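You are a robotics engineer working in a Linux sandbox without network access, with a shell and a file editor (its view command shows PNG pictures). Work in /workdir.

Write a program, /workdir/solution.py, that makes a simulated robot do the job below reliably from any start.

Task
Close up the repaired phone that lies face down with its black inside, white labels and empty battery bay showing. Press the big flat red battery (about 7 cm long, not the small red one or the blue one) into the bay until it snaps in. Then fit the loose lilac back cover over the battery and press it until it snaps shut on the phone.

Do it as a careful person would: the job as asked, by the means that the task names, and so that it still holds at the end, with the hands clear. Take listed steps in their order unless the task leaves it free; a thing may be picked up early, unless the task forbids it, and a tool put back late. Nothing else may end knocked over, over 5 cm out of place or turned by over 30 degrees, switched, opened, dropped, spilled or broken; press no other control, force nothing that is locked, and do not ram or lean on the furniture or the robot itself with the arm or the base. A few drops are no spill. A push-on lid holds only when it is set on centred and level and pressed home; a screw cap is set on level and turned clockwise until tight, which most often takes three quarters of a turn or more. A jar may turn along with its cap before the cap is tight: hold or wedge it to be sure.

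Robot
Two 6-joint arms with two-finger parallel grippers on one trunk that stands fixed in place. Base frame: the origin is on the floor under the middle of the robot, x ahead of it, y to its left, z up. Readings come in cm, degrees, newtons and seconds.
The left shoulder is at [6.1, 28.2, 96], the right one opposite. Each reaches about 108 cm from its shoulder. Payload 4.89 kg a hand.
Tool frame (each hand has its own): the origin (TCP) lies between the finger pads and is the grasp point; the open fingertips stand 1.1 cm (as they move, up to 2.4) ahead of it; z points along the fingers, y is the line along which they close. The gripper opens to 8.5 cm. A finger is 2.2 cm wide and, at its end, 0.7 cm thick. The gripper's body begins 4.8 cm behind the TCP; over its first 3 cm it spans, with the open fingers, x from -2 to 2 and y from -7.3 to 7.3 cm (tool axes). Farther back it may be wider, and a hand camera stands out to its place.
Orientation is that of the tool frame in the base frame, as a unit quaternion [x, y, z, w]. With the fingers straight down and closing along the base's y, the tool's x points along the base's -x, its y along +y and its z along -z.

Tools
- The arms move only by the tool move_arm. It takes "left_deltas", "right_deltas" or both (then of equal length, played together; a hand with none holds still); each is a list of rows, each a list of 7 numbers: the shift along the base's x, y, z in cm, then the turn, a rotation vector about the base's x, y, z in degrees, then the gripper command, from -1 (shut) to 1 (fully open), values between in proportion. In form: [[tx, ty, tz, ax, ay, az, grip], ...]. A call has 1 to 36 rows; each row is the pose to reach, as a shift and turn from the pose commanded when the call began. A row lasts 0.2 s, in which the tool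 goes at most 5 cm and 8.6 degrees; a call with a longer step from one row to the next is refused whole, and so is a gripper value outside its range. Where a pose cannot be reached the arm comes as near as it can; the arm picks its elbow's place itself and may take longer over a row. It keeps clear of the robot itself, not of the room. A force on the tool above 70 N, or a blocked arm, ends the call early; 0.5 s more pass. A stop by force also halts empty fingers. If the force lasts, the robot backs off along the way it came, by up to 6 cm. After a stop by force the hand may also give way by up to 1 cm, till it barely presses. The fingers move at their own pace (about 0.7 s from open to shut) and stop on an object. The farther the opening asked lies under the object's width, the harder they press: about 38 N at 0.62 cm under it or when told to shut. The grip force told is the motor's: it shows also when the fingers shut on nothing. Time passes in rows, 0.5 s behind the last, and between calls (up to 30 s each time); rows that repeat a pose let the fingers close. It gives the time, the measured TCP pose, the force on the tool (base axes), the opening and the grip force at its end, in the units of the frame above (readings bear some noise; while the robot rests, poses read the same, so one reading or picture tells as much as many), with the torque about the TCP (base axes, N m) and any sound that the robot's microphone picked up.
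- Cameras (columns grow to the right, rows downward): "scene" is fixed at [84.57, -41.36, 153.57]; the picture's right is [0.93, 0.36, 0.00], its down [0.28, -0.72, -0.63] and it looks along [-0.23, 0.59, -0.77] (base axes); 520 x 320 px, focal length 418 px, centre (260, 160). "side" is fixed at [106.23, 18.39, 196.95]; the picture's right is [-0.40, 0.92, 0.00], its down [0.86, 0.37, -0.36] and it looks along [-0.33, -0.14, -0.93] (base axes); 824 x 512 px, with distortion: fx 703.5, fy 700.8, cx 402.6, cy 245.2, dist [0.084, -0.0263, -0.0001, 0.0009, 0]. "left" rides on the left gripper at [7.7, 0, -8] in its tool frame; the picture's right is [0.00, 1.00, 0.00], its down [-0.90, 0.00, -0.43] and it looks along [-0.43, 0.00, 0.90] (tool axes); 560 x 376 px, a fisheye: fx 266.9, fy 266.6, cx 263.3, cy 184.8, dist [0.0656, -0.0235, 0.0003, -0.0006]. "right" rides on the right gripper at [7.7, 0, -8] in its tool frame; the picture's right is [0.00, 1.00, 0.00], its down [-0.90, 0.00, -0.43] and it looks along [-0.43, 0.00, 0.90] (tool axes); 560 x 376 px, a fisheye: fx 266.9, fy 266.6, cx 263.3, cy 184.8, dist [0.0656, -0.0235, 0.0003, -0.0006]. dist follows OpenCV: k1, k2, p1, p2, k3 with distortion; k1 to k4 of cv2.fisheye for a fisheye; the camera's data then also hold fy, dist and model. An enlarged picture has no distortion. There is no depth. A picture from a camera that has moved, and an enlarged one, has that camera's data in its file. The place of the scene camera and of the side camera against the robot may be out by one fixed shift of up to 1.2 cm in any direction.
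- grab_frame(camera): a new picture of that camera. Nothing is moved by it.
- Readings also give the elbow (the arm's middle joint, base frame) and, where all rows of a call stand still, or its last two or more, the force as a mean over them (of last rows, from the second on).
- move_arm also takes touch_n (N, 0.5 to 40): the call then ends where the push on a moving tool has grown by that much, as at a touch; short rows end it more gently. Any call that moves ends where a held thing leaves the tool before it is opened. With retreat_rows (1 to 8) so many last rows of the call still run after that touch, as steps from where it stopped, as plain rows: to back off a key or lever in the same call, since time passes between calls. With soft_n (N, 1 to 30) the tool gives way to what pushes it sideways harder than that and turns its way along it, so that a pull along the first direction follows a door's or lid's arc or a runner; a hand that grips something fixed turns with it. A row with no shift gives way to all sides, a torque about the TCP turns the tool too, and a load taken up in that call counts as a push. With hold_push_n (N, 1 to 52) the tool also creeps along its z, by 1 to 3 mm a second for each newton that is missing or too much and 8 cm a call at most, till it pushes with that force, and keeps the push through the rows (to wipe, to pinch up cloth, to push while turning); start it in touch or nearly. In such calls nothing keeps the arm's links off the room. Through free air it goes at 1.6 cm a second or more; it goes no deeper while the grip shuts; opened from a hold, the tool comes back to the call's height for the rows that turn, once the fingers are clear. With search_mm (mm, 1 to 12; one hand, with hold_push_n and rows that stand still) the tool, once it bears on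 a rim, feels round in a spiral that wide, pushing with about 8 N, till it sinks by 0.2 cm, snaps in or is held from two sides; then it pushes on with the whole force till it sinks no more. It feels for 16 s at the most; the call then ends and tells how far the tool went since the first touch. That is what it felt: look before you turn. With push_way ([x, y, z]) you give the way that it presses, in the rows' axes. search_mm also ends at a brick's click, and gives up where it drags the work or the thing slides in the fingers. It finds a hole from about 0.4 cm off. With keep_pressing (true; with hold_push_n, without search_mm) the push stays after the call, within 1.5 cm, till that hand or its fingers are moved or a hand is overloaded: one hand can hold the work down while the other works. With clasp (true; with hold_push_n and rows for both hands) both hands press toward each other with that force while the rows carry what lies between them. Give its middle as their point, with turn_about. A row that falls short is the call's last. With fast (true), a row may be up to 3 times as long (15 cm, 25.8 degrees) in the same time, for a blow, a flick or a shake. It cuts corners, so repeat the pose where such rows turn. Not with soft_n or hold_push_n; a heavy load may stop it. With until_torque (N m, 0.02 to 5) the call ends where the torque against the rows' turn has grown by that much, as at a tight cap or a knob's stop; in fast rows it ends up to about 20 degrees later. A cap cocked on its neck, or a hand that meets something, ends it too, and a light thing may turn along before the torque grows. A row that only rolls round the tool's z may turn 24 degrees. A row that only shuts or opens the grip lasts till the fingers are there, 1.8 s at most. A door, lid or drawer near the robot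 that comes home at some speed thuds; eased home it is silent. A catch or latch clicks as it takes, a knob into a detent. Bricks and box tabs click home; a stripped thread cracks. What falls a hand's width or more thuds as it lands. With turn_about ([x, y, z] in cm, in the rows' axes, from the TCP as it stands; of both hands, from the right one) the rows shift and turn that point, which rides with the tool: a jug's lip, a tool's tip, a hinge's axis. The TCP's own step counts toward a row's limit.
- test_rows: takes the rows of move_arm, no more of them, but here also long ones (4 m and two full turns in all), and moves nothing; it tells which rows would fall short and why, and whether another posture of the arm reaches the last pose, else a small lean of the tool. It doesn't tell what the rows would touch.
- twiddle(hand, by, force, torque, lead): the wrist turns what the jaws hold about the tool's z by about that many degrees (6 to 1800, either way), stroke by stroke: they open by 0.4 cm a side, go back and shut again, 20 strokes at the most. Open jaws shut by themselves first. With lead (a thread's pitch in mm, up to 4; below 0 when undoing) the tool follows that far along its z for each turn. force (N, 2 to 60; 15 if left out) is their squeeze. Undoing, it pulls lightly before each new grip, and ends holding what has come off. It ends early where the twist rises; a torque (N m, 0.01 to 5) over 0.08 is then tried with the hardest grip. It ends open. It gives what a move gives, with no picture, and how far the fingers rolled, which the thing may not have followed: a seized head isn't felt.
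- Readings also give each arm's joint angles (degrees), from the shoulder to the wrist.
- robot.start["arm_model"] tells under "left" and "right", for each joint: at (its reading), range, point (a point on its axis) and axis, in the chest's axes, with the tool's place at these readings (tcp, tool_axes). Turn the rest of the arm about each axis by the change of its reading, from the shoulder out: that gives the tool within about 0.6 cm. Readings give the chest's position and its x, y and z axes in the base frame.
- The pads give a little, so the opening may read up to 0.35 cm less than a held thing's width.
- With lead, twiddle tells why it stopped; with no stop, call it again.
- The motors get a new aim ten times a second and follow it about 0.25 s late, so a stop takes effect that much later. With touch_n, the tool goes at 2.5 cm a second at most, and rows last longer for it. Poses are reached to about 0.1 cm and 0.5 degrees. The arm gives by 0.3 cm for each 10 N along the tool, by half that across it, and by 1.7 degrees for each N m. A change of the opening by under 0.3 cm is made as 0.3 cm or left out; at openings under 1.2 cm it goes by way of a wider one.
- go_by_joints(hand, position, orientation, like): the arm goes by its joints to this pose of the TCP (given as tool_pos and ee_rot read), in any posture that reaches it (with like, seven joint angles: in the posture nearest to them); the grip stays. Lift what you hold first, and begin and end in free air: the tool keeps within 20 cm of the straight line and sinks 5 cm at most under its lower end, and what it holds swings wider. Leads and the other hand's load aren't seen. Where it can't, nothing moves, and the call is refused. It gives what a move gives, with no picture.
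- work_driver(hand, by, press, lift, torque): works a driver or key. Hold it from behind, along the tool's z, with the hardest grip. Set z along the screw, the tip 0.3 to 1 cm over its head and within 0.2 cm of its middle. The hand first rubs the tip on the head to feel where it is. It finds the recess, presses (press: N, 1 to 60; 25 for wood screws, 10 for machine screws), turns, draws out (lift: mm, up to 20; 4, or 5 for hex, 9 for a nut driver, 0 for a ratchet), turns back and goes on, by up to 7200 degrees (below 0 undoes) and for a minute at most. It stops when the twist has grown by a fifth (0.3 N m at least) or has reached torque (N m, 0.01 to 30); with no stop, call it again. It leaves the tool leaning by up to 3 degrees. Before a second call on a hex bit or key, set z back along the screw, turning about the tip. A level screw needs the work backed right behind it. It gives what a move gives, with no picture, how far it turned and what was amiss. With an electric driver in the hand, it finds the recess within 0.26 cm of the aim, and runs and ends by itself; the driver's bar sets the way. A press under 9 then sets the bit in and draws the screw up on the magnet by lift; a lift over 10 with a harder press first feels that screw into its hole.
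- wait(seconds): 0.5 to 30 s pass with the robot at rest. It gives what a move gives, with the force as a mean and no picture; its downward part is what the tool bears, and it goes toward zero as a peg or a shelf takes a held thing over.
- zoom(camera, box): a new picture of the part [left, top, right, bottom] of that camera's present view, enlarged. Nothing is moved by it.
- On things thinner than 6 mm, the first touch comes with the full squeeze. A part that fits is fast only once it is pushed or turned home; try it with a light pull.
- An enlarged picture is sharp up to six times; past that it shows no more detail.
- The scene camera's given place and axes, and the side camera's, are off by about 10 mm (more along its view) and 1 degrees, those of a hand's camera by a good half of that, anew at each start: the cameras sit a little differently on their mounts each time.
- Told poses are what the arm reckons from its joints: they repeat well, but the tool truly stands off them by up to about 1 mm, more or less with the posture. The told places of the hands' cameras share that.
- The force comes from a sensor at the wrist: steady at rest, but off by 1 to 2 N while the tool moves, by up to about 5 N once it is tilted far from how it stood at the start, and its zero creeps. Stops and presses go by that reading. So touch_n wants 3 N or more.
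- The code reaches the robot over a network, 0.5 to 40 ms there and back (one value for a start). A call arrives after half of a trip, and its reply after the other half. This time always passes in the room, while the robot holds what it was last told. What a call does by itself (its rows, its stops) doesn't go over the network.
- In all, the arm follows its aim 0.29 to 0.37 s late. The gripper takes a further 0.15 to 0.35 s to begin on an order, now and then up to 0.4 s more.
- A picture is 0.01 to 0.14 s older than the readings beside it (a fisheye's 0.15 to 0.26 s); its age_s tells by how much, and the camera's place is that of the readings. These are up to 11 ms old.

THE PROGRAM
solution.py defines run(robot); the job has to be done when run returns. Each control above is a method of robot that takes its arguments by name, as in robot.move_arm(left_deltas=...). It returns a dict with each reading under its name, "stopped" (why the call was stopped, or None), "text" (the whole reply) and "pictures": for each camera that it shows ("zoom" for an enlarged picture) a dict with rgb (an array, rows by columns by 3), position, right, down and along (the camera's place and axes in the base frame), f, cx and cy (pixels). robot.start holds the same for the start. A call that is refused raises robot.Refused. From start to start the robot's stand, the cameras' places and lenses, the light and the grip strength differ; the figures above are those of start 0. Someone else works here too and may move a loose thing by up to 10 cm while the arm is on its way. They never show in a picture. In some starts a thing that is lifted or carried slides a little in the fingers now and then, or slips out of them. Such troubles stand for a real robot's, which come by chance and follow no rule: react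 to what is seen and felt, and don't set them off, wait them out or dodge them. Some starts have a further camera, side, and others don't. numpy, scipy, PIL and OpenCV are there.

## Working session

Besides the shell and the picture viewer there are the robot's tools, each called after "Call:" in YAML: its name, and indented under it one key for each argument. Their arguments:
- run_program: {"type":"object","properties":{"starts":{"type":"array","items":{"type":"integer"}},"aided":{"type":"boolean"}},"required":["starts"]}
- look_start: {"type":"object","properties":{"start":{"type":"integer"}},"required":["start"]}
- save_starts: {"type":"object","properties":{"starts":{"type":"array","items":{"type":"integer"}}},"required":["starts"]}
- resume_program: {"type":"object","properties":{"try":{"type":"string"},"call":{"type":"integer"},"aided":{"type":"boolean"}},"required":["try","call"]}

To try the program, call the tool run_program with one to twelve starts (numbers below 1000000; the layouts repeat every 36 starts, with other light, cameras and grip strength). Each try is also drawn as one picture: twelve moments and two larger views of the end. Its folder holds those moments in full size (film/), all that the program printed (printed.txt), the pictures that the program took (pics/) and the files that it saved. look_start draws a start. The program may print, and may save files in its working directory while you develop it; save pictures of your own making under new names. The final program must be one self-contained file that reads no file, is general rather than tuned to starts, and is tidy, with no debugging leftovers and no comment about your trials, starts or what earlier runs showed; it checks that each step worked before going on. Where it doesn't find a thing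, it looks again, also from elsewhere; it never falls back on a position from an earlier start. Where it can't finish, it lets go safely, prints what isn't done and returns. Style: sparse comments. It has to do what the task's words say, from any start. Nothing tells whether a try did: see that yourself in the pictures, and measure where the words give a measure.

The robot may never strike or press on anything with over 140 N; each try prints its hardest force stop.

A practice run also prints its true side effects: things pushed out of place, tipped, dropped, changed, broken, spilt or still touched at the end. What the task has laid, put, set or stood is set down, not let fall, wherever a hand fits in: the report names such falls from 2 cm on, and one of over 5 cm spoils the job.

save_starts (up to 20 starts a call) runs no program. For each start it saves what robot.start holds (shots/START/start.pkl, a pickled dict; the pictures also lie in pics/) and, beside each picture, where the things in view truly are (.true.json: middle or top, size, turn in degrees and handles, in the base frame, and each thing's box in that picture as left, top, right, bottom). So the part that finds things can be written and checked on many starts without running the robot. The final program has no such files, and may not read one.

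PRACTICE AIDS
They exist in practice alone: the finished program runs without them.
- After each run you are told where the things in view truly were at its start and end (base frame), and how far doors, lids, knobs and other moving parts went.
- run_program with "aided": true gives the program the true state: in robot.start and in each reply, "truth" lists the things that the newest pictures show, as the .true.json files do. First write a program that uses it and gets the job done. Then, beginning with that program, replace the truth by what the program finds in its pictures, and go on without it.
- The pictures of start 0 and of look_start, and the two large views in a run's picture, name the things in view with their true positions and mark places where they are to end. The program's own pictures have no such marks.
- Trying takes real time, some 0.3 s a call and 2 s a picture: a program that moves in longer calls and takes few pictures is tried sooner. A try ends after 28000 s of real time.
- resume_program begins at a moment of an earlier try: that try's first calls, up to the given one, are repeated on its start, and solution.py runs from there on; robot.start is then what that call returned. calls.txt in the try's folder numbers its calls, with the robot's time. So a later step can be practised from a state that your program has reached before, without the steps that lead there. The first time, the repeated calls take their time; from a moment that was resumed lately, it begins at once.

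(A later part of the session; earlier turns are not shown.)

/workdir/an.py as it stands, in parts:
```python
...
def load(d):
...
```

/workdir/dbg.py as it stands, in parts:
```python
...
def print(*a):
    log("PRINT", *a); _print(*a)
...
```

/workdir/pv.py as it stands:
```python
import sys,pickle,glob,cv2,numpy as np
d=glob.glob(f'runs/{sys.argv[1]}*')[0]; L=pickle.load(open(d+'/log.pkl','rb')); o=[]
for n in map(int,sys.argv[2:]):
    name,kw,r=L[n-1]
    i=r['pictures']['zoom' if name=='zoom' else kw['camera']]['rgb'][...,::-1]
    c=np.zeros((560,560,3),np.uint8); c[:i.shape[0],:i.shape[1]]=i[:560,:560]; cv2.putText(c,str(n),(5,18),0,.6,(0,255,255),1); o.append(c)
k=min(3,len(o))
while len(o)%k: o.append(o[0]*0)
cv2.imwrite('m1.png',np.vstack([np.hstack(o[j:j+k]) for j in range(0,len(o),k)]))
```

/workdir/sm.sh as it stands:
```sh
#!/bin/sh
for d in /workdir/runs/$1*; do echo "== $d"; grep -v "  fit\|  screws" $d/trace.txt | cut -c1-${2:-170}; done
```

Call:
run_program:
  starts: [0,2,6,14,15,18]
  aided: true

```text
start 0: the program ran to its end; ended at 140 s after 102 calls; force stops 0; side effects: none; picture: runs/023_start0/film.png
truly, at the start (base frame, cm): rear housing middle [84.0, 5.0, 79.1], turned -90.0 degrees; phone battery middle [84.0, -12.0, 78.2], turned -90.0 degrees; back cover middle [84.0, 22.0, 78.2], turned -90.0 degrees; keypad phone middle [84.0, 5.0, 78.4], turned -90.0 degrees
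truly, at the end (base frame, cm): rear housing middle [84.1, 5.0, 79.1], turned -90.0 degrees; housing screw middle [82.0, -0.9, 78.8], turned -90.0 degrees; housing screw middle [86.3, -0.9, 78.8], turned -90.0 degrees; back cover middle [84.1, 5.0, 79.3], turned -90.0 degrees; phone battery middle [84.1, 4.6, 79.2], turned -90.0 degrees; keypad phone middle [84.1, 5.0, 78.4], turned -90.0 degrees
truly, parts that move: station heat knob turns from -120 (shut) to 120 (open) degrees: -120 at the start, -120 to -120 on the way, -120 at the end; station power switch turns from -10 (shut) to 10 (open) degrees: -10 at the start, -10 to -10 on the way, -10 at the end
Done: the battery and the cover have snapped in.

start 2: the program ran to its end; ended at 136 s after 100 calls; force stops 0; side effects: none; picture: runs/023_start2/film.png
truly, at the start (base frame, cm): rear housing middle [89.0, 0.0, 79.1], turned -90.0 degrees; phone battery middle [89.0, -17.0, 78.2], turned -90.0 degrees; back cover middle [89.0, 17.0, 78.2], turned -90.0 degrees; keypad phone middle [89.0, 0.0, 78.4], turned -90.0 degrees
truly, at the end (base frame, cm): rear housing middle [89.2, 0.0, 79.1], turned -90.0 degrees; phone battery middle [89.2, -0.4, 79.2], turned -90.0 degrees; back cover middle [89.2, 0.0, 79.3], turned -90.0 degrees; keypad phone middle [89.2, 0.0, 78.4], turned -90.0 degrees; housing screw middle [87.0, 5.9, 78.8], turned -90.0 degrees
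truly, parts that move: station heat knob turns from -120 (shut) to 120 (open) degrees: -120 at the start, -120 to -120 on the way, -120 at the end; station power switch turns from -10 (shut) to 10 (open) degrees: -10 at the start, -10 to -10 on the way, -10 at the end
Done: the battery and the cover have snapped in.

start 6: the program ran to its end; ended at 140 s after 102 calls; force stops 0; side effects: none; picture: runs/023_start6/film.png
truly, at the start (base frame, cm): rear housing middle [84.0, 5.0, 79.1], turned -90.0 degrees; back cover middle [84.0, 22.0, 78.2], turned -90.0 degrees; keypad phone middle [84.0, 5.0, 78.4], turned -90.0 degrees; phone battery middle [84.0, -12.0, 78.2], turned -90.0 degrees
truly, at the end (base frame, cm): rear housing middle [84.1, 5.0, 79.1], turned -90.0 degrees; back cover middle [84.1, 5.0, 79.3], turned -90.0 degrees; phone battery middle [84.1, 4.6, 79.2], turned -90.0 degrees; keypad phone middle [84.1, 5.0, 78.4], turned -90.0 degrees; charging socket middle [100.5, 34.5, 78.1], turned -80.0 degrees; housing screw middle [81.9, -0.9, 78.8], turned -90.0 degrees; housing screw middle [86.2, -0.9, 78.8], turned -90.0 degrees
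truly, parts that move: station heat knob turns from -120 (shut) to 120 (open) degrees: -120 at the start, -120 to -120 on the way, -120 at the end; station power switch turns from -10 (shut) to 10 (open) degrees: -10 at the start, -10 to -10 on the way, -10 at the end
Done: the battery and the cover have snapped in.

start 14: the program ran to its end; ended at 143 s after 103 calls; force stops 0; side effects: none; picture: runs/023_start14/film.png
truly, at the start (base frame, cm): rear housing middle [89.0, 0.0, 79.1], turned -90.0 degrees; phone battery middle [89.0, -17.0, 78.2], turned -90.0 degrees; keypad phone middle [89.0, 0.0, 78.4], turned -90.0 degrees
truly, at the end (base frame, cm): rear housing middle [89.1, 0.0, 79.1], turned -90.0 degrees; phone battery middle [89.1, -0.4, 79.2], turned -90.0 degrees; back cover middle [89.1, 0.0, 79.3], turned -90.0 degrees; keypad phone middle [89.1, 0.0, 78.4], turned -90.0 degrees
truly, parts that move: station heat knob turns from -120 (shut) to 120 (open) degrees: -120 at the start, -120 to -120 on the way, -120 at the end; station power switch turns from -10 (shut) to 10 (open) degrees: -10 at the start, -10 to -10 on the way, -10 at the end
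Done: the battery and the cover have snapped in.

start 15: the program ran to its end; ended at 144 s after 105 calls; force stops 0; side effects: none; picture: runs/023_start15/film.png
truly, at the start (base frame, cm): rear housing middle [84.0, 5.0, 79.1], turned -90.0 degrees; back cover middle [84.0, 22.0, 78.2], turned -90.0 degrees; phone battery middle [84.0, -12.0, 78.2], turned -90.0 degrees; keypad phone middle [84.0, 5.0, 78.4], turned -90.0 degrees; charging socket middle [100.5, 34.5, 78.1], turned -80.0 degrees
truly, at the end (base frame, cm): rear housing middle [84.0, 4.9, 79.1], turned -90.0 degrees; back cover middle [84.0, 4.9, 79.3], turned -90.0 degrees; phone battery middle [84.0, 4.5, 79.2], turned -90.0 degrees; housing screw middle [81.9, -0.9, 78.8], turned -90.0 degrees; keypad phone middle [84.0, 4.9, 78.4], turned -90.0 degrees; housing screw middle [86.2, -0.9, 78.8], turned -90.0 degrees; charging socket middle [100.5, 34.5, 78.1], turned -80.0 degrees
truly, parts that move: station heat knob turns from -120 (shut) to 120 (open) degrees: -120 at the start, -120 to -120 on the way, -120 at the end; station power switch turns from -10 (shut) to 10 (open) degrees: -10 at the start, -10 to -10 on the way, -10 at the end
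Done: the battery and the cover have snapped in.

start 18: the program ran to its end; ended at 142 s after 109 calls; force stops 0; side effects: none; picture: runs/023_start18/film.png
truly, at the start (base frame, cm): rear housing middle [89.0, 5.0, 79.1], turned -90.0 degrees; back cover middle [89.0, 22.0, 78.2], turned -90.0 degrees; keypad phone middle [89.0, 5.0, 78.4], turned -90.0 degrees
truly, at the end (base frame, cm): rear housing middle [89.1, 5.0, 79.1], turned -90.0 degrees; back cover middle [89.1, 5.0, 79.3], turned -90.0 degrees; phone battery middle [89.1, 4.6, 79.2], turned -90.0 degrees; keypad phone middle [89.1, 5.0, 78.4], turned -90.0 degrees
truly, parts that move: station heat knob turns from -120 (shut) to 120 (open) degrees: -120 at the start, -120 to -120 on the way, -120 at the end; station power switch turns from -10 (shut) to 10 (open) degrees: -10 at the start, -10 to -10 on the way, -10 at the end
Done: the battery and the cover have snapped in.
```

```bash
cd /workdir && for s in 0 2 6 14 15 18; do echo == $s; grep -h "lifted\|bay\|hover\|touch\|phone \[" runs/023_start$s/trace.txt | grep -v "fit\|found" | cut -c1-140; done
```

```text
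== 0
 24  40.3 lifted [ 83.932 -11.942  80.81 ] h90.16 s0.81 4.77 18.0
 27  42.8 phone [83.95   5.066 77.924] h90.09 s0.00 z -0.07 [([84.0, 5.0, 79.1], -90.0, 0)]
 32  46.4  hover [-0.017  0.053  0.067] h0.08 s0.13
 35  48.9  hover [ 0.04   0.025 -0.04 ] h0.09 s0.21
 37  51.6  touch [0.056 0.012 0.389] h0.07 s0.35 heights [1.267 1.246 1.299 1.278] tool 79.24
 53  71.0 bay [-0.384  0.005  1.022] h0.04 s0.50
 72 101.7 lifted [83.882 22.027 80.832] h90.07 s0.30 5.57 17.7
 75 104.2 phone [83.959  5.035 77.956] h90.01 s0.00 z -0.04 [([84.0, 5.0, 79.1], -90.0, 0)]
 80 107.8  hover [ 0.017 -0.013  0.039] h0.04 s0.26
 82 110.4  touch [ 0.022 -0.014  0.138] h0.03 s0.13 heights [1.185 1.198 1.187 1.2  ] tool 79.20
== 2
 24  39.3 lifted [ 89.076 -17.063  80.854] h90.00 s0.59 4.76 20.6
 27  41.8 phone [89.083 -0.098 77.887] h90.01 s0.00 z -0.11 [([89.0, 0.0, 79.1], -90.0, 0)]
 32  45.4  hover [ 0.022  0.013 -0.028] h0.04 s0.29
 34  48.2  touch [0.014 0.007 0.368] h0.03 s0.41 heights [1.242 1.216 1.275 1.249] tool 79.19
 51  68.0 bay [-0.389  0.007  0.991] h0.11 s0.63
 70  98.1 lifted [89.023 16.875 80.998] h90.19 s0.07 5.56 20.3
 73 100.6 phone [89.056 -0.122 78.142] h90.13 s0.00 z 0.05 [([89.0, 0.0, 79.1], -90.0, 0)]
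 78 104.2  hover [-0.005 -0.012 -0.017] h0.05 s0.06
 80 106.8  touch [-0.015 -0.003  0.112] h0.04 s0.09 heights [1.263 1.256 1.25  1.243] tool 79.31
== 6
 24  40.7 lifted [ 84.174 -12.047  80.775] h89.96 s0.28 4.75 17.9
 27  43.3 phone [84.093  4.903 77.849] h89.83 s0.00 z -0.09 [([84.0, 5.0, 79.1], -90.0, 0)]
 32  46.8  hover [-0.008  0.013  0.044] h0.13 s0.25
 34  49.6  touch [-0.016  0.004  0.325] h0.13 s0.24 heights [1.216 1.206 1.24  1.229] tool 79.18
 50  69.4 bay [-0.389  0.006  0.984] h0.08 s0.32
 69  99.0 lifted [84.054 21.906 80.892] h90.01 s0.20 5.55 17.4
 72 101.6 phone [84.051  4.936 78.048] h90.01 s0.00 z 0.04 [([84.0, 5.0, 79.1], -90.0, 0)]
 77 105.2  hover [ 0.02   0.043 -0.012] h0.00 s0.28
 80 107.5  hover [-0.009  0.002 -0.012] h0.00 s0.31
 82 110.1  touch [-0.016 -0.     0.113] h-0.00 s0.23 heights [1.265 1.251 1.228 1.213] tool 79.21
== 14
 24  41.4 lifted [ 89.218 -17.08   80.772] h89.91 s0.90 4.75 17.6
 27  44.0 phone [89.128 -0.114 77.78 ] h89.97 s0.00 z -0.14 [([89.0, 0.0, 79.1], -90.0, 0)]
 32  47.6  hover [-0.052  0.009 -0.185] h0.04 s1.95
 35  50.1  hover [ 0.003 -0.001 -0.034] h0.02 s0.14
 37  53.3  touch [-0.008  0.007  0.226] h0.01 s0.09 heights [1.101 1.094 1.094 1.087] tool 78.95
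 50  69.8 bay [-0.385  0.006  0.986] h-0.27 s0.48
 70 101.9 lifted [89.037 16.933 80.954] h89.91 s0.28 5.56 17.8
 73 104.5 phone [88.996 -0.077 78.087] h89.91 s0.00 z 0.08 [([89.0, 0.0, 79.1], -90.0, 0)]
 78 108.2  hover [-0.016  0.047 -0.016] h-0.14 s0.19
 81 110.6  hover [ 0.027 -0.031 -0.004] h-0.12 s0.27
 83 113.1  touch [ 0.007 -0.031  0.106] h-0.11 s0.03 heights [1.275 1.273 1.274 1.272] tool 79.27
== 15
 24  41.3 lifted [ 83.824 -11.928  80.835] h90.00 s0.59 4.75 17.0
 27  43.9 phone [83.91   5.006 77.879] h90.02 s0.00 z -0.12 [([84.0, 5.0, 79.1], -90.0, 0)]
 32  47.4  hover [-0.049  0.055 -0.017] h-0.08 s0.22
 35  49.9  hover [-0.011 -0.013 -0.017] h-0.08 s0.27
 37  52.7  touch [-0.003 -0.012  0.324] h-0.09 s0.19 heights [1.182 1.196 1.192 1.206] tool 79.17
 53  72.1 bay [-0.379  0.005  1.002] h-0.14 s0.29
 72 103.6 lifted [83.872 21.979 80.851] h90.04 s0.11 5.56 16.2
 75 106.2 phone [83.973  4.968 78.006] h89.95 s0.00 z 0.02 [([84.0, 5.0, 79.1], -90.0, 0)]
 80 109.8  hover [ 0.017 -0.043  0.016] h0.08 s0.10
 83 112.2  hover [-0.048 -0.023 -0.027] h0.07 s0.10
 85 114.9  touch [-0.016  0.007  0.105] h0.07 s0.08 heights [1.221 1.223 1.203 1.206] tool 79.15
== 18
 26  40.9 lifted [ 89.002 -12.008  80.781] h90.10 s0.37 4.76 18.4
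 29  43.4 phone [89.005  5.002 77.912] h90.12 s0.00 z -0.10 [([89.0, 5.0, 79.1], -90.0, 0)]
 34  47.0  hover [ 0.058 -0.007  0.01 ] h0.01 s0.47
 37  49.5  hover [ 0.016 -0.001 -0.022] h0.02 s0.44
 39  52.2  touch [0.017 0.011 0.308] h0.02 s0.43 heights [1.138 1.124 1.187 1.174] tool 79.13
 70  91.1 bay [-0.415  0.007  0.999] h-0.00 s0.40
 79 103.8 lifted [88.802 22.035 80.802] h90.22 s0.39 5.55 18.4
 82 106.3 phone [88.958  5.073 77.966] h90.11 s0.00 z 0.05 [([89.0, 5.0, 79.1], -90.0, 0)]
 87 110.0  hover [-0.035 -0.03  -0.011] h0.09 s0.31
 89 112.7  touch [-0.006 -0.006  0.069] h0.07 s0.25 heights [1.234 1.219 1.189 1.175] tool 79.11
```

Call:
run_program:
  starts: [19,20,21,22,23,24,25,26,27,28,29,30]
  aided: true

```text
start 19: the program ran to its end; ended at 139 s after 101 calls; force stops 0; side effects: none; picture: runs/024_start19/film.png
truly, at the start (base frame, cm): rear housing middle [89.0, 0.0, 79.1], turned -90.0 degrees; phone battery middle [89.0, -17.0, 78.2], turned -90.0 degrees; back cover middle [89.0, 17.0, 78.2], turned -90.0 degrees; speaker board middle [102.5, -45.0, 78.1], turned -90.0 degrees; soldering iron middle [106.5, -32.4, 81.1], turned 0.0 degrees; keypad phone middle [89.0, 0.0, 78.4], turned -90.0 degrees; iron rest middle [106.5, -31.5, 80.0], turned -90.0 degrees
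truly, at the end (base frame, cm): rear housing middle [89.0, 0.0, 79.1], turned -90.0 degrees; housing screw middle [86.9, 5.9, 78.8], turned -90.0 degrees; housing screw middle [91.2, 5.9, 78.8], turned -90.0 degrees; soldering iron middle [106.5, -32.4, 81.1], turned 0.0 degrees; speaker board middle [102.5, -45.0, 78.1], turned -90.0 degrees; phone battery middle [89.0, -0.4, 79.2], turned -90.0 degrees; back cover middle [89.0, 0.0, 79.3], turned -90.0 degrees; keypad phone middle [89.0, 0.0, 78.4], turned -90.0 degrees; iron rest middle [106.5, -31.5, 80.0], turned -90.0 degrees
truly, parts that move: station heat knob turns from -120 (shut) to 120 (open) degrees: -120 at the start, -120 to -120 on the way, -120 at the end; station power switch turns from -10 (shut) to 10 (open) degrees: -10 at the start, -10 to -10 on the way, -10 at the end
Done: the battery and the cover have snapped in.

start 20: the program ran to its end; ended at 142 s after 112 calls; force stops 0; side effects: none; picture: runs/024_start20/film.png
truly, at the start (base frame, cm): rear housing middle [89.0, 5.0, 79.1], turned -90.0 degrees; phone battery middle [89.0, -12.0, 78.2], turned -90.0 degrees; back cover middle [89.0, 22.0, 78.2], turned -90.0 degrees; keypad phone middle [89.0, 5.0, 78.4], turned -90.0 degrees
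truly, at the end (base frame, cm): rear housing middle [88.9, 5.0, 79.1], turned -90.0 degrees; housing screw middle [86.8, -0.9, 78.8], turned -90.0 degrees; housing screw middle [91.1, -0.9, 78.8], turned -90.0 degrees; phone battery middle [88.9, 4.6, 79.2], turned -90.0 degrees; back cover middle [88.9, 5.0, 79.3], turned -90.0 degrees; keypad phone middle [88.9, 5.0, 78.4], turned -90.0 degrees
truly, parts that move: station heat knob turns from -120 (shut) to 120 (open) degrees: -120 at the start, -120 to -120 on the way, -120 at the end; station power switch turns from -10 (shut) to 10 (open) degrees: -10 at the start, -10 to -10 on the way, -10 at the end
Done: the battery and the cover have snapped in.

start 21: the program ran to its end; ended at 138 s after 102 calls; force stops 0; side effects: none; picture: runs/024_start21/film.png
truly, at the start (base frame, cm): rear housing middle [89.0, 0.0, 79.1], turned -90.0 degrees; phone battery middle [89.0, -17.0, 78.2], turned -90.0 degrees; keypad phone middle [89.0, 0.0, 78.4], turned -90.0 degrees; back cover middle [89.0, 17.0, 78.2], turned -90.0 degrees
truly, at the end (base frame, cm): rear housing middle [89.0, 0.0, 79.1], turned -90.0 degrees; phone battery middle [89.0, -0.4, 79.2], turned -90.0 degrees; back cover middle [89.0, 0.0, 79.3], turned -90.0 degrees; keypad phone middle [89.0, 0.0, 78.4], turned -90.0 degrees; housing screw middle [86.9, 5.8, 78.8], turned -90.0 degrees
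truly, parts that move: station heat knob turns from -120 (shut) to 120 (open) degrees: -120 at the start, -120 to -120 on the way, -120 at the end; station power switch turns from -10 (shut) to 10 (open) degrees: -10 at the start, -10 to -10 on the way, -10 at the end
Done: the battery and the cover have snapped in.

start 22: the program ran to its end; ended at 142 s after 111 calls; force stops 0; side effects: none; picture: runs/024_start22/film.png
truly, at the start (base frame, cm): rear housing middle [89.0, 5.0, 79.1], turned -90.0 degrees; back cover middle [89.0, 22.0, 78.2], turned -90.0 degrees
truly, at the end (base frame, cm): rear housing middle [89.0, 4.9, 79.1], turned -90.0 degrees
truly, parts that move: station heat knob turns from -120 (shut) to 120 (open) degrees: -120 at the start, -120 to -120 on the way, -120 at the end; station power switch turns from -10 (shut) to 10 (open) degrees: -10 at the start, -10 to -10 on the way, -10 at the end
Done: the battery and the cover have snapped in.

start 23: the program ran to its end; ended at 141 s after 99 calls; force stops 0; side effects: none; picture: runs/024_start23/film.png
truly, at the start (base frame, cm): rear housing middle [89.0, 0.0, 79.1], turned -90.0 degrees; back cover middle [89.0, 17.0, 78.2], turned -90.0 degrees; phone battery middle [89.0, -17.0, 78.2], turned -90.0 degrees
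truly, at the end (base frame, cm): rear housing middle [89.0, 0.0, 79.1], turned -90.0 degrees; housing screw middle [86.9, 5.8, 78.8], turned -90.0 degrees; housing screw middle [91.2, 5.8, 78.8], turned -90.0 degrees; back cover middle [89.0, 0.0, 79.3], turned -90.0 degrees; phone battery middle [89.0, -0.4, 79.2], turned -90.0 degrees
truly, parts that move: station heat knob turns from -120 (shut) to 120 (open) degrees: -120 at the start, -120 to -120 on the way, -120 at the end; station power switch turns from -10 (shut) to 10 (open) degrees: -10 at the start, -10 to -10 on the way, -10 at the end
Done: the battery and the cover have snapped in.

start 24: the program ran to its end; ended at 143 s after 112 calls; force stops 0; side effects: none; picture: runs/024_start24/film.png
truly, at the start (base frame, cm): rear housing middle [89.0, 5.0, 79.1], turned -90.0 degrees; back cover middle [89.0, 22.0, 78.2], turned -90.0 degrees; phone battery middle [89.0, -12.0, 78.2], turned -90.0 degrees; keypad phone middle [89.0, 5.0, 78.4], turned -90.0 degrees
truly, at the end (base frame, cm): rear housing middle [89.0, 5.0, 79.1], turned -90.0 degrees; housing screw middle [86.9, -0.9, 78.8], turned -90.0 degrees; housing screw middle [91.2, -0.9, 78.8], turned -90.0 degrees; phone battery middle [89.0, 4.6, 79.2], turned -90.0 degrees; back cover middle [89.0, 5.0, 79.3], turned -90.0 degrees; keypad phone middle [89.0, 5.0, 78.4], turned -90.0 degrees
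truly, parts that move: station heat knob turns from -120 (shut) to 120 (open) degrees: -120 at the start, -120 to -120 on the way, -120 at the end; station power switch turns from -10 (shut) to 10 (open) degrees: -10 at the start, -10 to -10 on the way, -10 at the end
Done: the battery and the cover have snapped in.

start 25: the program ran to its end; ended at 147 s after 105 calls; force stops 0; side effects: none; picture: runs/024_start25/film.png
truly, at the start (base frame, cm): rear housing middle [89.0, 0.0, 79.1], turned -90.0 degrees; phone battery middle [89.0, -17.0, 78.2], turned -90.0 degrees; keypad phone middle [89.0, 0.0, 78.4], turned -90.0 degrees
truly, at the end (base frame, cm): rear housing middle [89.0, 0.0, 79.1], turned -90.0 degrees; phone battery middle [89.0, -0.4, 79.2], turned -90.0 degrees; back cover middle [89.0, 0.0, 79.3], turned -90.0 degrees; keypad phone middle [89.0, 0.0, 78.4], turned -90.0 degrees; housing screw middle [86.9, 5.9, 78.8], turned -90.0 degrees
truly, parts that move: station heat knob turns from -120 (shut) to 120 (open) degrees: -120 at the start, -120 to -120 on the way, -120 at the end; station power switch turns from -10 (shut) to 10 (open) degrees: -10 at the start, -10 to -10 on the way, -10 at the end
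Done: the battery and the cover have snapped in.

start 26: the program ran to its end; ended at 1404 s after 1037 calls; force stops 0; side effects: none; picture: runs/024_start26/film.png
truly, at the start (base frame, cm): rear housing middle [89.0, 5.0, 79.1], turned -90.0 degrees; phone battery middle [89.0, -12.0, 78.2], turned -90.0 degrees; back cover middle [89.0, 22.0, 78.2], turned -90.0 degrees; keypad phone middle [89.0, 5.0, 78.4], turned -90.0 degrees
truly, at the end (base frame, cm): rear housing middle [92.1, 5.3, 79.1], turned -90.0 degrees; back cover middle [89.0, 22.0, 78.2], turned -90.0 degrees; phone battery middle [92.1, 4.9, 79.2], turned -90.0 degrees
truly, parts that move: station heat knob turns from -120 (shut) to 120 (open) degrees: -120 at the start, -120 to -120 on the way, -120 at the end; station power switch turns from -10 (shut) to 10 (open) degrees: -10 at the start, -10 to -10 on the way, -10 at the end
Trying again: the fingers don't hold the battery.
Trying again: no snap is heard from the battery.
Trying again: the fingers don't hold the battery.
Trying again: the fingers don't hold the battery.
Trying again: the fingers don't hold the battery.
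Trying again: the fingers don't hold the battery.
Trying again: no snap is heard from the battery.
Trying again: the fingers don't hold the battery.
Trying again: no snap is heard from the battery.
Trying again: no snap is heard from the battery.
Trying again: no snap is heard from the battery.
Trying again: no snap is heard from the battery.
Trying again: no snap is heard from the battery.
Trying again: the fingers don't hold the battery.
Trying again: no snap is heard from the battery.
Trying again: no snap is heard from the battery.
Trying again: no snap is heard from the battery.
Trying again: no snap is heard from the battery.
Trying again: no snap is heard from the battery.
Trying again: no snap is heard from the battery.
Trying again: the fingers don't hold the battery.
Trying again: no snap is heard from the battery.
Trying again: the fingers don't hold the battery.
Trying again: no snap is heard from the battery.
Trying again: no snap is heard from the battery.
Trying again: no snap is heard from the battery.
Trying again: no snap is heard from the battery.
Trying again: no snap is heard from the battery.
Stopped: the battery won't snap in.
Not done: snapping in the battery and the cover.

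start 27: the program ran to its end; ended at 135 s after 99 calls; force stops 0; side effects: none; picture: runs/024_start27/film.png
truly, at the start (base frame, cm): rear housing middle [89.0, 0.0, 79.1], turned -90.0 degrees; back cover middle [89.0, 17.0, 78.2], turned -90.0 degrees; phone battery middle [89.0, -17.0, 78.2], turned -90.0 degrees
truly, at the end (base frame, cm): rear housing middle [88.9, 0.0, 79.1], turned -90.0 degrees; housing screw middle [86.8, 5.9, 78.8], turned -90.0 degrees; housing screw middle [91.1, 5.9, 78.8], turned -90.0 degrees; phone battery middle [88.9, -0.4, 79.2], turned -90.0 degrees; back cover middle [88.9, 0.0, 79.3], turned -90.0 degrees
truly, parts that move: station heat knob turns from -120 (shut) to 120 (open) degrees: -120 at the start, -120 to -120 on the way, -120 at the end; station power switch turns from -10 (shut) to 10 (open) degrees: -10 at the start, -10 to -10 on the way, -10 at the end
Done: the battery and the cover have snapped in.

start 28: the program ran to its end; ended at 139 s after 108 calls; force stops 0; side effects: none; picture: runs/024_start28/film.png
truly, at the start (base frame, cm): rear housing middle [89.0, 5.0, 79.1], turned -90.0 degrees; back cover middle [89.0, 22.0, 78.2], turned -90.0 degrees; phone battery middle [89.0, -12.0, 78.2], turned -90.0 degrees; keypad phone middle [89.0, 5.0, 78.4], turned -90.0 degrees; earphone bud middle [109.6, 52.1, 107.8], turned -91.0 degrees
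truly, at the end (base frame, cm): rear housing middle [89.0, 5.0, 79.1], turned -90.0 degrees; housing screw middle [86.9, -0.9, 78.8], turned -90.0 degrees; back cover middle [89.0, 5.0, 79.3], turned -90.0 degrees; housing screw middle [91.2, -0.9, 78.8], turned -90.0 degrees; phone battery middle [89.0, 4.6, 79.2], turned -90.0 degrees; keypad phone middle [89.0, 5.0, 78.4], turned -90.0 degrees; charging socket middle [105.5, 34.5, 78.1], turned -80.0 degrees; earphone bud middle [109.6, 52.1, 107.8], turned -91.0 degrees
truly, parts that move: station heat knob turns from -120 (shut) to 120 (open) degrees: -120 at the start, -120 to -120 on the way, -120 at the end; station power switch turns from -10 (shut) to 10 (open) degrees: -10 at the start, -10 to -10 on the way, -10 at the end
Done: the battery and the cover have snapped in.

start 29: the program ran to its end; ended at 169 s after 129 calls; force stops 0; side effects: none; picture: runs/024_start29/film.png
truly, at the start (base frame, cm): rear housing middle [89.0, 0.0, 79.1], turned -90.0 degrees; back cover middle [89.0, 17.0, 78.2], turned -90.0 degrees; phone battery middle [89.0, -17.0, 78.2], turned -90.0 degrees; keypad phone middle [89.0, 0.0, 78.4], turned -90.0 degrees
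truly, at the end (base frame, cm): rear housing middle [89.0, 0.0, 79.1], turned -90.0 degrees; housing screw middle [86.9, 5.8, 78.8], turned -90.0 degrees; housing screw middle [91.2, 5.9, 78.8], turned -90.0 degrees; back cover middle [89.0, 0.0, 79.3], turned -90.0 degrees; phone battery middle [89.0, -0.4, 79.2], turned -90.0 degrees; keypad phone middle [89.0, 0.0, 78.4], turned -90.0 degrees
truly, parts that move: station heat knob turns from -120 (shut) to 120 (open) degrees: -120 at the start, -120 to -120 on the way, -120 at the end; station power switch turns from -10 (shut) to 10 (open) degrees: -10 at the start, -10 to -10 on the way, -10 at the end
Trying again: stopped in row 5 (right hand): the held thing left the tool; the commanded pose is now the measured one.
Trying again: stopped in row 8 (right hand): the held thing left the tool; the commanded pose is now the measured one.
Done: the battery and the cover have snapped in.

start 30: the program ran to its end; ended at 139 s after 108 calls; force stops 0; side effects: none; picture: runs/024_start30/film.png
truly, at the start (base frame, cm): rear housing middle [89.0, 5.0, 79.1], turned -90.0 degrees; back cover middle [89.0, 22.0, 78.2], turned -90.0 degrees; phone battery middle [89.0, -12.0, 78.2], turned -90.0 degrees
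truly, at the end (base frame, cm): rear housing middle [89.1, 5.0, 79.1], turned -90.0 degrees; charging socket middle [105.5, 34.5, 78.1], turned -80.0 degrees; housing screw middle [86.9, -0.9, 78.8], turned -90.0 degrees
truly, parts that move: station heat knob turns from -120 (shut) to 120 (open) degrees: -120 at the start, -120 to -120 on the way, -120 at the end
Done: the battery and the cover have snapped in.
```

```bash
cd /workdir && ./sm.sh 024_start26 170 | head -48; ./sm.sh 024_start29 170 | sed -n 8,30p
```

```text
== /workdir/runs/024_start26
  8   9.4 right survey [ 0.562 -0.307  0.978] [-0.143  0.615  0.003] 77.94 [472, 302, 459, 103, 260, 432]
 11  16.5 found phone [89.052  5.083 78.021] h90.05 s0.00
 13  16.5 found battery [ 89.01  -11.879  78.087] h90.03 s0.07
 15  16.5 found cover [89.075 22.103 77.973] h90.01 s0.04
 18  16.5 stance right 0 25
 20  30.1 above [ 89.13  -11.918  78.079] h90.05 s0.39 heights [0.12  0.153 0.123 0.156] [([89.0, -12.0, 78.2], -90.0, 0)]
 22  34.8 bench seen 78.08 felt 78.00 True
 26  39.9 lifted [ 89.257 -11.924  80.858] h90.06 s0.54 4.75 18.7
 29  42.5 phone [89.113  5.069 77.933] h90.04 s0.00 z -0.07 [([89.0, 5.0, 79.1], -90.0, 0)]
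 34  46.0  hover [ 0.011 -0.006 -0.019] h0.04 s0.23
 36  48.7  touch [ 0.011 -0.003  0.33 ] h0.05 s0.14 heights [1.214 1.216 1.23  1.233] tool 79.22
 40  51.3 stance right 0 25
 42  52.6 above [89.098  4.692 78.929] h90.03 s0.43 heights [0.923 0.954 0.897 0.928] [([89.0, 4.6, 79.2], -90.0, 0)]
 48  62.5  press 0 [-2.5, 0.6, 12.9] snaps 1
 63  82.0 left survey [ 0.188  0.497 -0.097] [0.008 0.407 0.46 ] 78.09 [421, 229, 374, 96, 216, 351]
 64  82.0 stance left 180 15
 66  87.8 above [88.997  4.55  79.362] h89.94 s0.25 heights [1.292 1.29  1.261 1.259] [([89.0, 4.6, 79.2], -90.0, 0)]
 69  93.8 PRINT Trying again: the fingers don't hold the battery.
 73  97.9 found battery [89.026  4.567 79.255] h89.91 s0.27
 74  97.9 stance left 180 15
 76 101.8 above [89.018  4.583 79.256] h89.92 s0.26 heights [1.181 1.188 1.15  1.157] [([89.0, 4.6, 79.2], -90.0, 0)]
 89 119.4  press 0 [-7.0, 0.6, 41.9] snaps 0
102 137.2  press -0.3 [-7.6, 1.2, 41.4] snaps 0
115 155.1  press 0.3 [-8.0, 0.5, 42.6] snaps 0
116 157.5 PRINT Trying again: no snap is heard from the battery.
119 160.2 found battery [89.2    4.562 79.246] h89.88 s0.34
120 160.2 stance left 180 15
122 163.8 above [89.176  4.566 79.27 ] h89.91 s0.25 heights [1.196 1.201 1.167 1.171] [([89.2, 4.6, 79.2], -90.0, 0)]
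125 169.8 PRINT Trying again: the fingers don't hold the battery.
129 173.9 found battery [89.198  4.563 79.251] h89.89 s0.29
130 173.9 stance left 180 15
132 177.6 above [89.195  4.56  79.272] h89.89 s0.24 heights [1.199 1.201 1.169 1.172] [([89.2, 4.6, 79.2], -90.0, 0)]
135 183.8 PRINT Trying again: the fingers don't hold the battery.
139 188.1 found battery [89.191  4.551 79.253] h89.89 s0.31
140 188.1 stance left 180 15
142 192.0 above [89.201  4.555 79.275] h89.90 s0.26 heights [1.2   1.207 1.17  1.177] [([89.2, 4.6, 79.2], -90.0, 0)]
145 197.9 PRINT Trying again: the fingers don't hold the battery.
149 202.2 found battery [89.173  4.566 79.252] h89.89 s0.27
150 202.2 stance left 180 15
152 206.0 above [89.187  4.56  79.279] h89.88 s0.26 heights [1.205 1.211 1.174 1.179] [([89.2, 4.6, 79.2], -90.0, 0)]
155 211.9 PRINT Trying again: the fingers don't hold the battery.
159 216.1 found battery [89.189  4.586 79.247] h89.90 s0.27
160 216.1 stance left 180 15
162 219.8 above [89.183  4.563 79.263] h89.90 s0.26 heights [1.189 1.196 1.158 1.165] [([89.2, 4.6, 79.2], -90.0, 0)]
175 237.9  press 0 [-7.1, 2.2, 41.4] snaps 0
188 255.6  press -0.3 [-7.0, 0.6, 41.6] snaps 0
201 273.4  press 0.3 [-8.5, 0.8, 42.2] snaps 0
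 20  35.1 bench seen 77.97 felt 78.02 True
 23  40.0 PRINT Trying again: stopped in row 5 (right hand): the held thing left the tool; the commanded pose is now the measured one.
 27  43.8 found battery [ 88.787 -17.081  78.021] h91.10 s0.45
 28  43.8 stance right 0 15
 30  47.5 above [ 88.803 -17.071  77.99 ] h91.11 s0.56 heights [-0.033  0.009 -0.066 -0.024] [([88.8, -17.0, 78.2], -89.0, 0)]
 32  52.0 bench seen 77.99 felt 78.02 True
 36  57.0 lifted [ 88.742 -17.062  80.906] h91.05 s0.68 4.76 17.7
 38  59.6 PRINT Trying again: stopped in row 8 (right hand): the held thing left the tool; the commanded pose is now the measured one.
 42  63.4 found battery [89.215 -5.733 79.47 ] h96.62 s0.59
 43  63.4 stance right 0 15
 45  67.4 above [89.234 -5.751 79.481] h96.61 s0.59 heights [1.45  1.497 1.429 1.476] [([89.3, -5.7, 79.7], -84.0, 0)]
 50  74.7 lifted [89.188 -5.702 80.795] h96.61 s0.23 4.76 17.3
 53  76.1 phone [88.972 -0.088 77.919] h90.44 s0.00 z -0.10 [([89.0, 0.0, 79.1], -90.0, 0)]
 58  79.5  hover [-0.07   0.031  0.029] h-0.03 s0.12
 61  81.9  hover [ 0.024 -0.008  0.021] h-0.03 s0.12
 63  84.8  touch [ 0.015 -0.015  0.293] h-0.02 s0.30 heights [1.225 1.201 1.217 1.193] tool 79.21
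 65  87.3 stance right 0 15
 67  88.5 above [88.999 -0.475 78.957] h90.61 s0.68 heights [0.944 0.988 0.89  0.933] [([89.0, -0.4, 79.2], -90.0, 0)]
 73  98.3  press 0 [-1.3, -0.9, 11.8] snaps 1
 77 102.9 stance right 0 20
 79 104.1 above [89.023 -0.485 79.   ] h90.60 s0.49 heights [0.973 1.011 0.952 0.99 ] [([89.0, -0.4, 79.2], -90.0, 0)]
 80 104.1 bay [-0.388  0.008  0.983] h0.14 s0.51
 90 119.0 left survey [-0.367  0.585  0.724] [0.2   0.455 0.179] 78.15 [403, 269, 432, 133, 299, 387]
```

```bash
cd /workdir && python3 - <<'E'
import glob,re,numpy as np
rows=[]
for d in sorted(glob.glob('runs/02[234]*')):
    t=open(d+'/trace.txt').read()
    b=float(re.search(r'right survey .*\] ([\d.]+) \[',t).group(1))
    f=lambda n: float(re.search(r'found %s \[\s*\S+\s+\S+\s+(\S+?)\s*\]'%n,t).group(1))
    ab=re.findall(r'above \[\s*\S+\s+\S+\s+(\S+?)\s*\] h\S+ s(\S+) heights \[([^\]]*)\]',t)
    H=[np.mean([float(x) for x in a[2].split()]) for a in ab]
    i=t.index('left survey'); 
    a2=re.search(r'above .*heights \[([^\]]*)\]',t[i:]).group(1)
    ph=re.findall(r' phone \[.* z (\S+)',t)
    rows.append([b-78,f('phone')-b,f('battery')-b,f('cover')-b,H[0],np.mean([float(x) for x in a2.split()]),float(ph[0]),float(ph[-1])])
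np.set_printoptions(precision=2,suppress=True,linewidth=200)
R=np.array(rows); print('bench phone batt cover | batt_above cover_above(L) phoneR phoneL'); print(np.median(R,0)); print(R.std(0)); print(R.min(0)); print(R.max(0))
E
grep -n "" runs/024_start26/trace.txt | sed -n 22,36p | cut -c1-160; python3 -c "
import json
for t in json.load(open('/workdir/shots/0/pics/000_scene.true.json' if __import__('os').path.exists('/workdir/shots/0/pics/000_scene.true.json') else __import__('glob').glob('/workdir/shots/0/**/*scene*.true.json',recursive=True)[0])):
    print({k:t[k] for k in t if k!='box'})
" | head
```

```text
bench phone batt cover | batt_above cover_above(L) phoneR phoneL
[-0.05  0.03  0.15 -0.03  0.13  0.07 -0.09  0.04]
[0.06 0.06 0.06 0.06 0.05 0.4  0.03 0.04]
[-0.15 -0.08  0.02 -0.17  0.02 -0.05 -0.16 -0.07]
[ 0.11  0.13  0.28  0.08  0.24  1.28 -0.05  0.14]
22: 48  62.5  press 0 [-2.5, 0.6, 12.9] snaps 1
23: 63  82.0 left survey [ 0.188  0.497 -0.097] [0.008 0.407 0.46 ] 78.09 [421, 229, 374, 96, 216, 351]
24: 64  82.0 stance left 180 15
25: 66  87.8   fit battery 0.4 0 0 [88.997  4.55  79.362] h89.94 s0.25 [1. 1. 1.]
26: 66  87.8 above [88.997  4.55  79.362] h89.94 s0.25 heights [1.292 1.29  1.261 1.259] [([89.0, 4.6, 79.2], -90.0, 0)]
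27: 69  93.8 PRINT Trying again: the fingers don't hold the battery.
28: 73  97.9   fit battery 0.4 0 0 [89.026  4.567 79.255] h89.91 s0.27 [1. 1. 1.]
29: 73  97.9 found battery [89.026  4.567 79.255] h89.91 s0.27
30: 74  97.9 stance left 180 15
31: 76 101.8   fit battery 0.4 0 0 [89.018  4.583 79.256] h89.92 s0.26 [1. 1. 1.]
32: 76 101.8 above [89.018  4.583 79.256] h89.92 s0.26 heights [1.181 1.188 1.15  1.157] [([89.0, 4.6, 79.2], -90.0, 0)]
33: 89 119.4  press 0 [-7.0, 0.6, 41.9] snaps 0
34:102 137.2  press -0.3 [-7.6, 1.2, 41.4] snaps 0
35:115 155.1  press 0.3 [-8.0, 0.5, 42.6] snaps 0
36:116 157.5 PRINT Trying again: no snap is heard from the battery.Traceback (most recent call last):
  File "<string>", line 4, in <module>
    print({k:t[k] for k in t if k!='box'})
             ~^^^
TypeError: string indices must be integers, not 'str'
```

```bash
cd /workdir && python3 pv.py 024_start26 20 42 66 76 && cat an.py
```

```text
import re, pickle, sys, glob
import numpy as np
src = open('/workdir/core.py').read()
exec('\n'.join(l for l in src.split('\n') if not l.endswith('# dbg')))
np.set_printoptions(precision=3, suppress=True, linewidth=200)
def show(T): return "%s h%.2f s%.2f" % (T[:3, 3], heading_of(T), slope_of(T))
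def vec(s): return np.array(s.split(), float)
def load(d):
    L = pickle.load(open(d + '/log.pkl', 'rb')); tr = open(d + '/trace.txt').read().split('\n'); M = {}
    for l in tr:
        m = re.search(r'(left|right) survey \[(.*?)\] \[(.*?)\]', l)
        if m: M[m[1]] = pose(vec(m[2]), vec(m[3]))
    def view(n):
        name, kw, r = L[n - 1]
        return View(r['pictures']['zoom' if name == 'zoom' else kw['camera']], M[kw['camera']])
    return L, tr, view
def parse(l):
    m = re.search(r'\[(.*?)\] h([-\d.]+) s', l)
    return int(l.split()[0]), pose(vec(m[1]), (0, 0, float(m[2])))
def draw(view, part, T, img=None):
    img = view.rgb[..., ::-1].copy() if img is None else img
    for e in part.edges:
        for p in view.project(apply(T, e.points)): cv2.circle(img, (int(p[0] * 16), int(p[1] * 16)), 12, (0, 255, 0), -1, cv2.LINE_AA, 4)
    return img
SCR = Part("s", (1, 1, 1), 0, 0, 0, [SCREWS])
```

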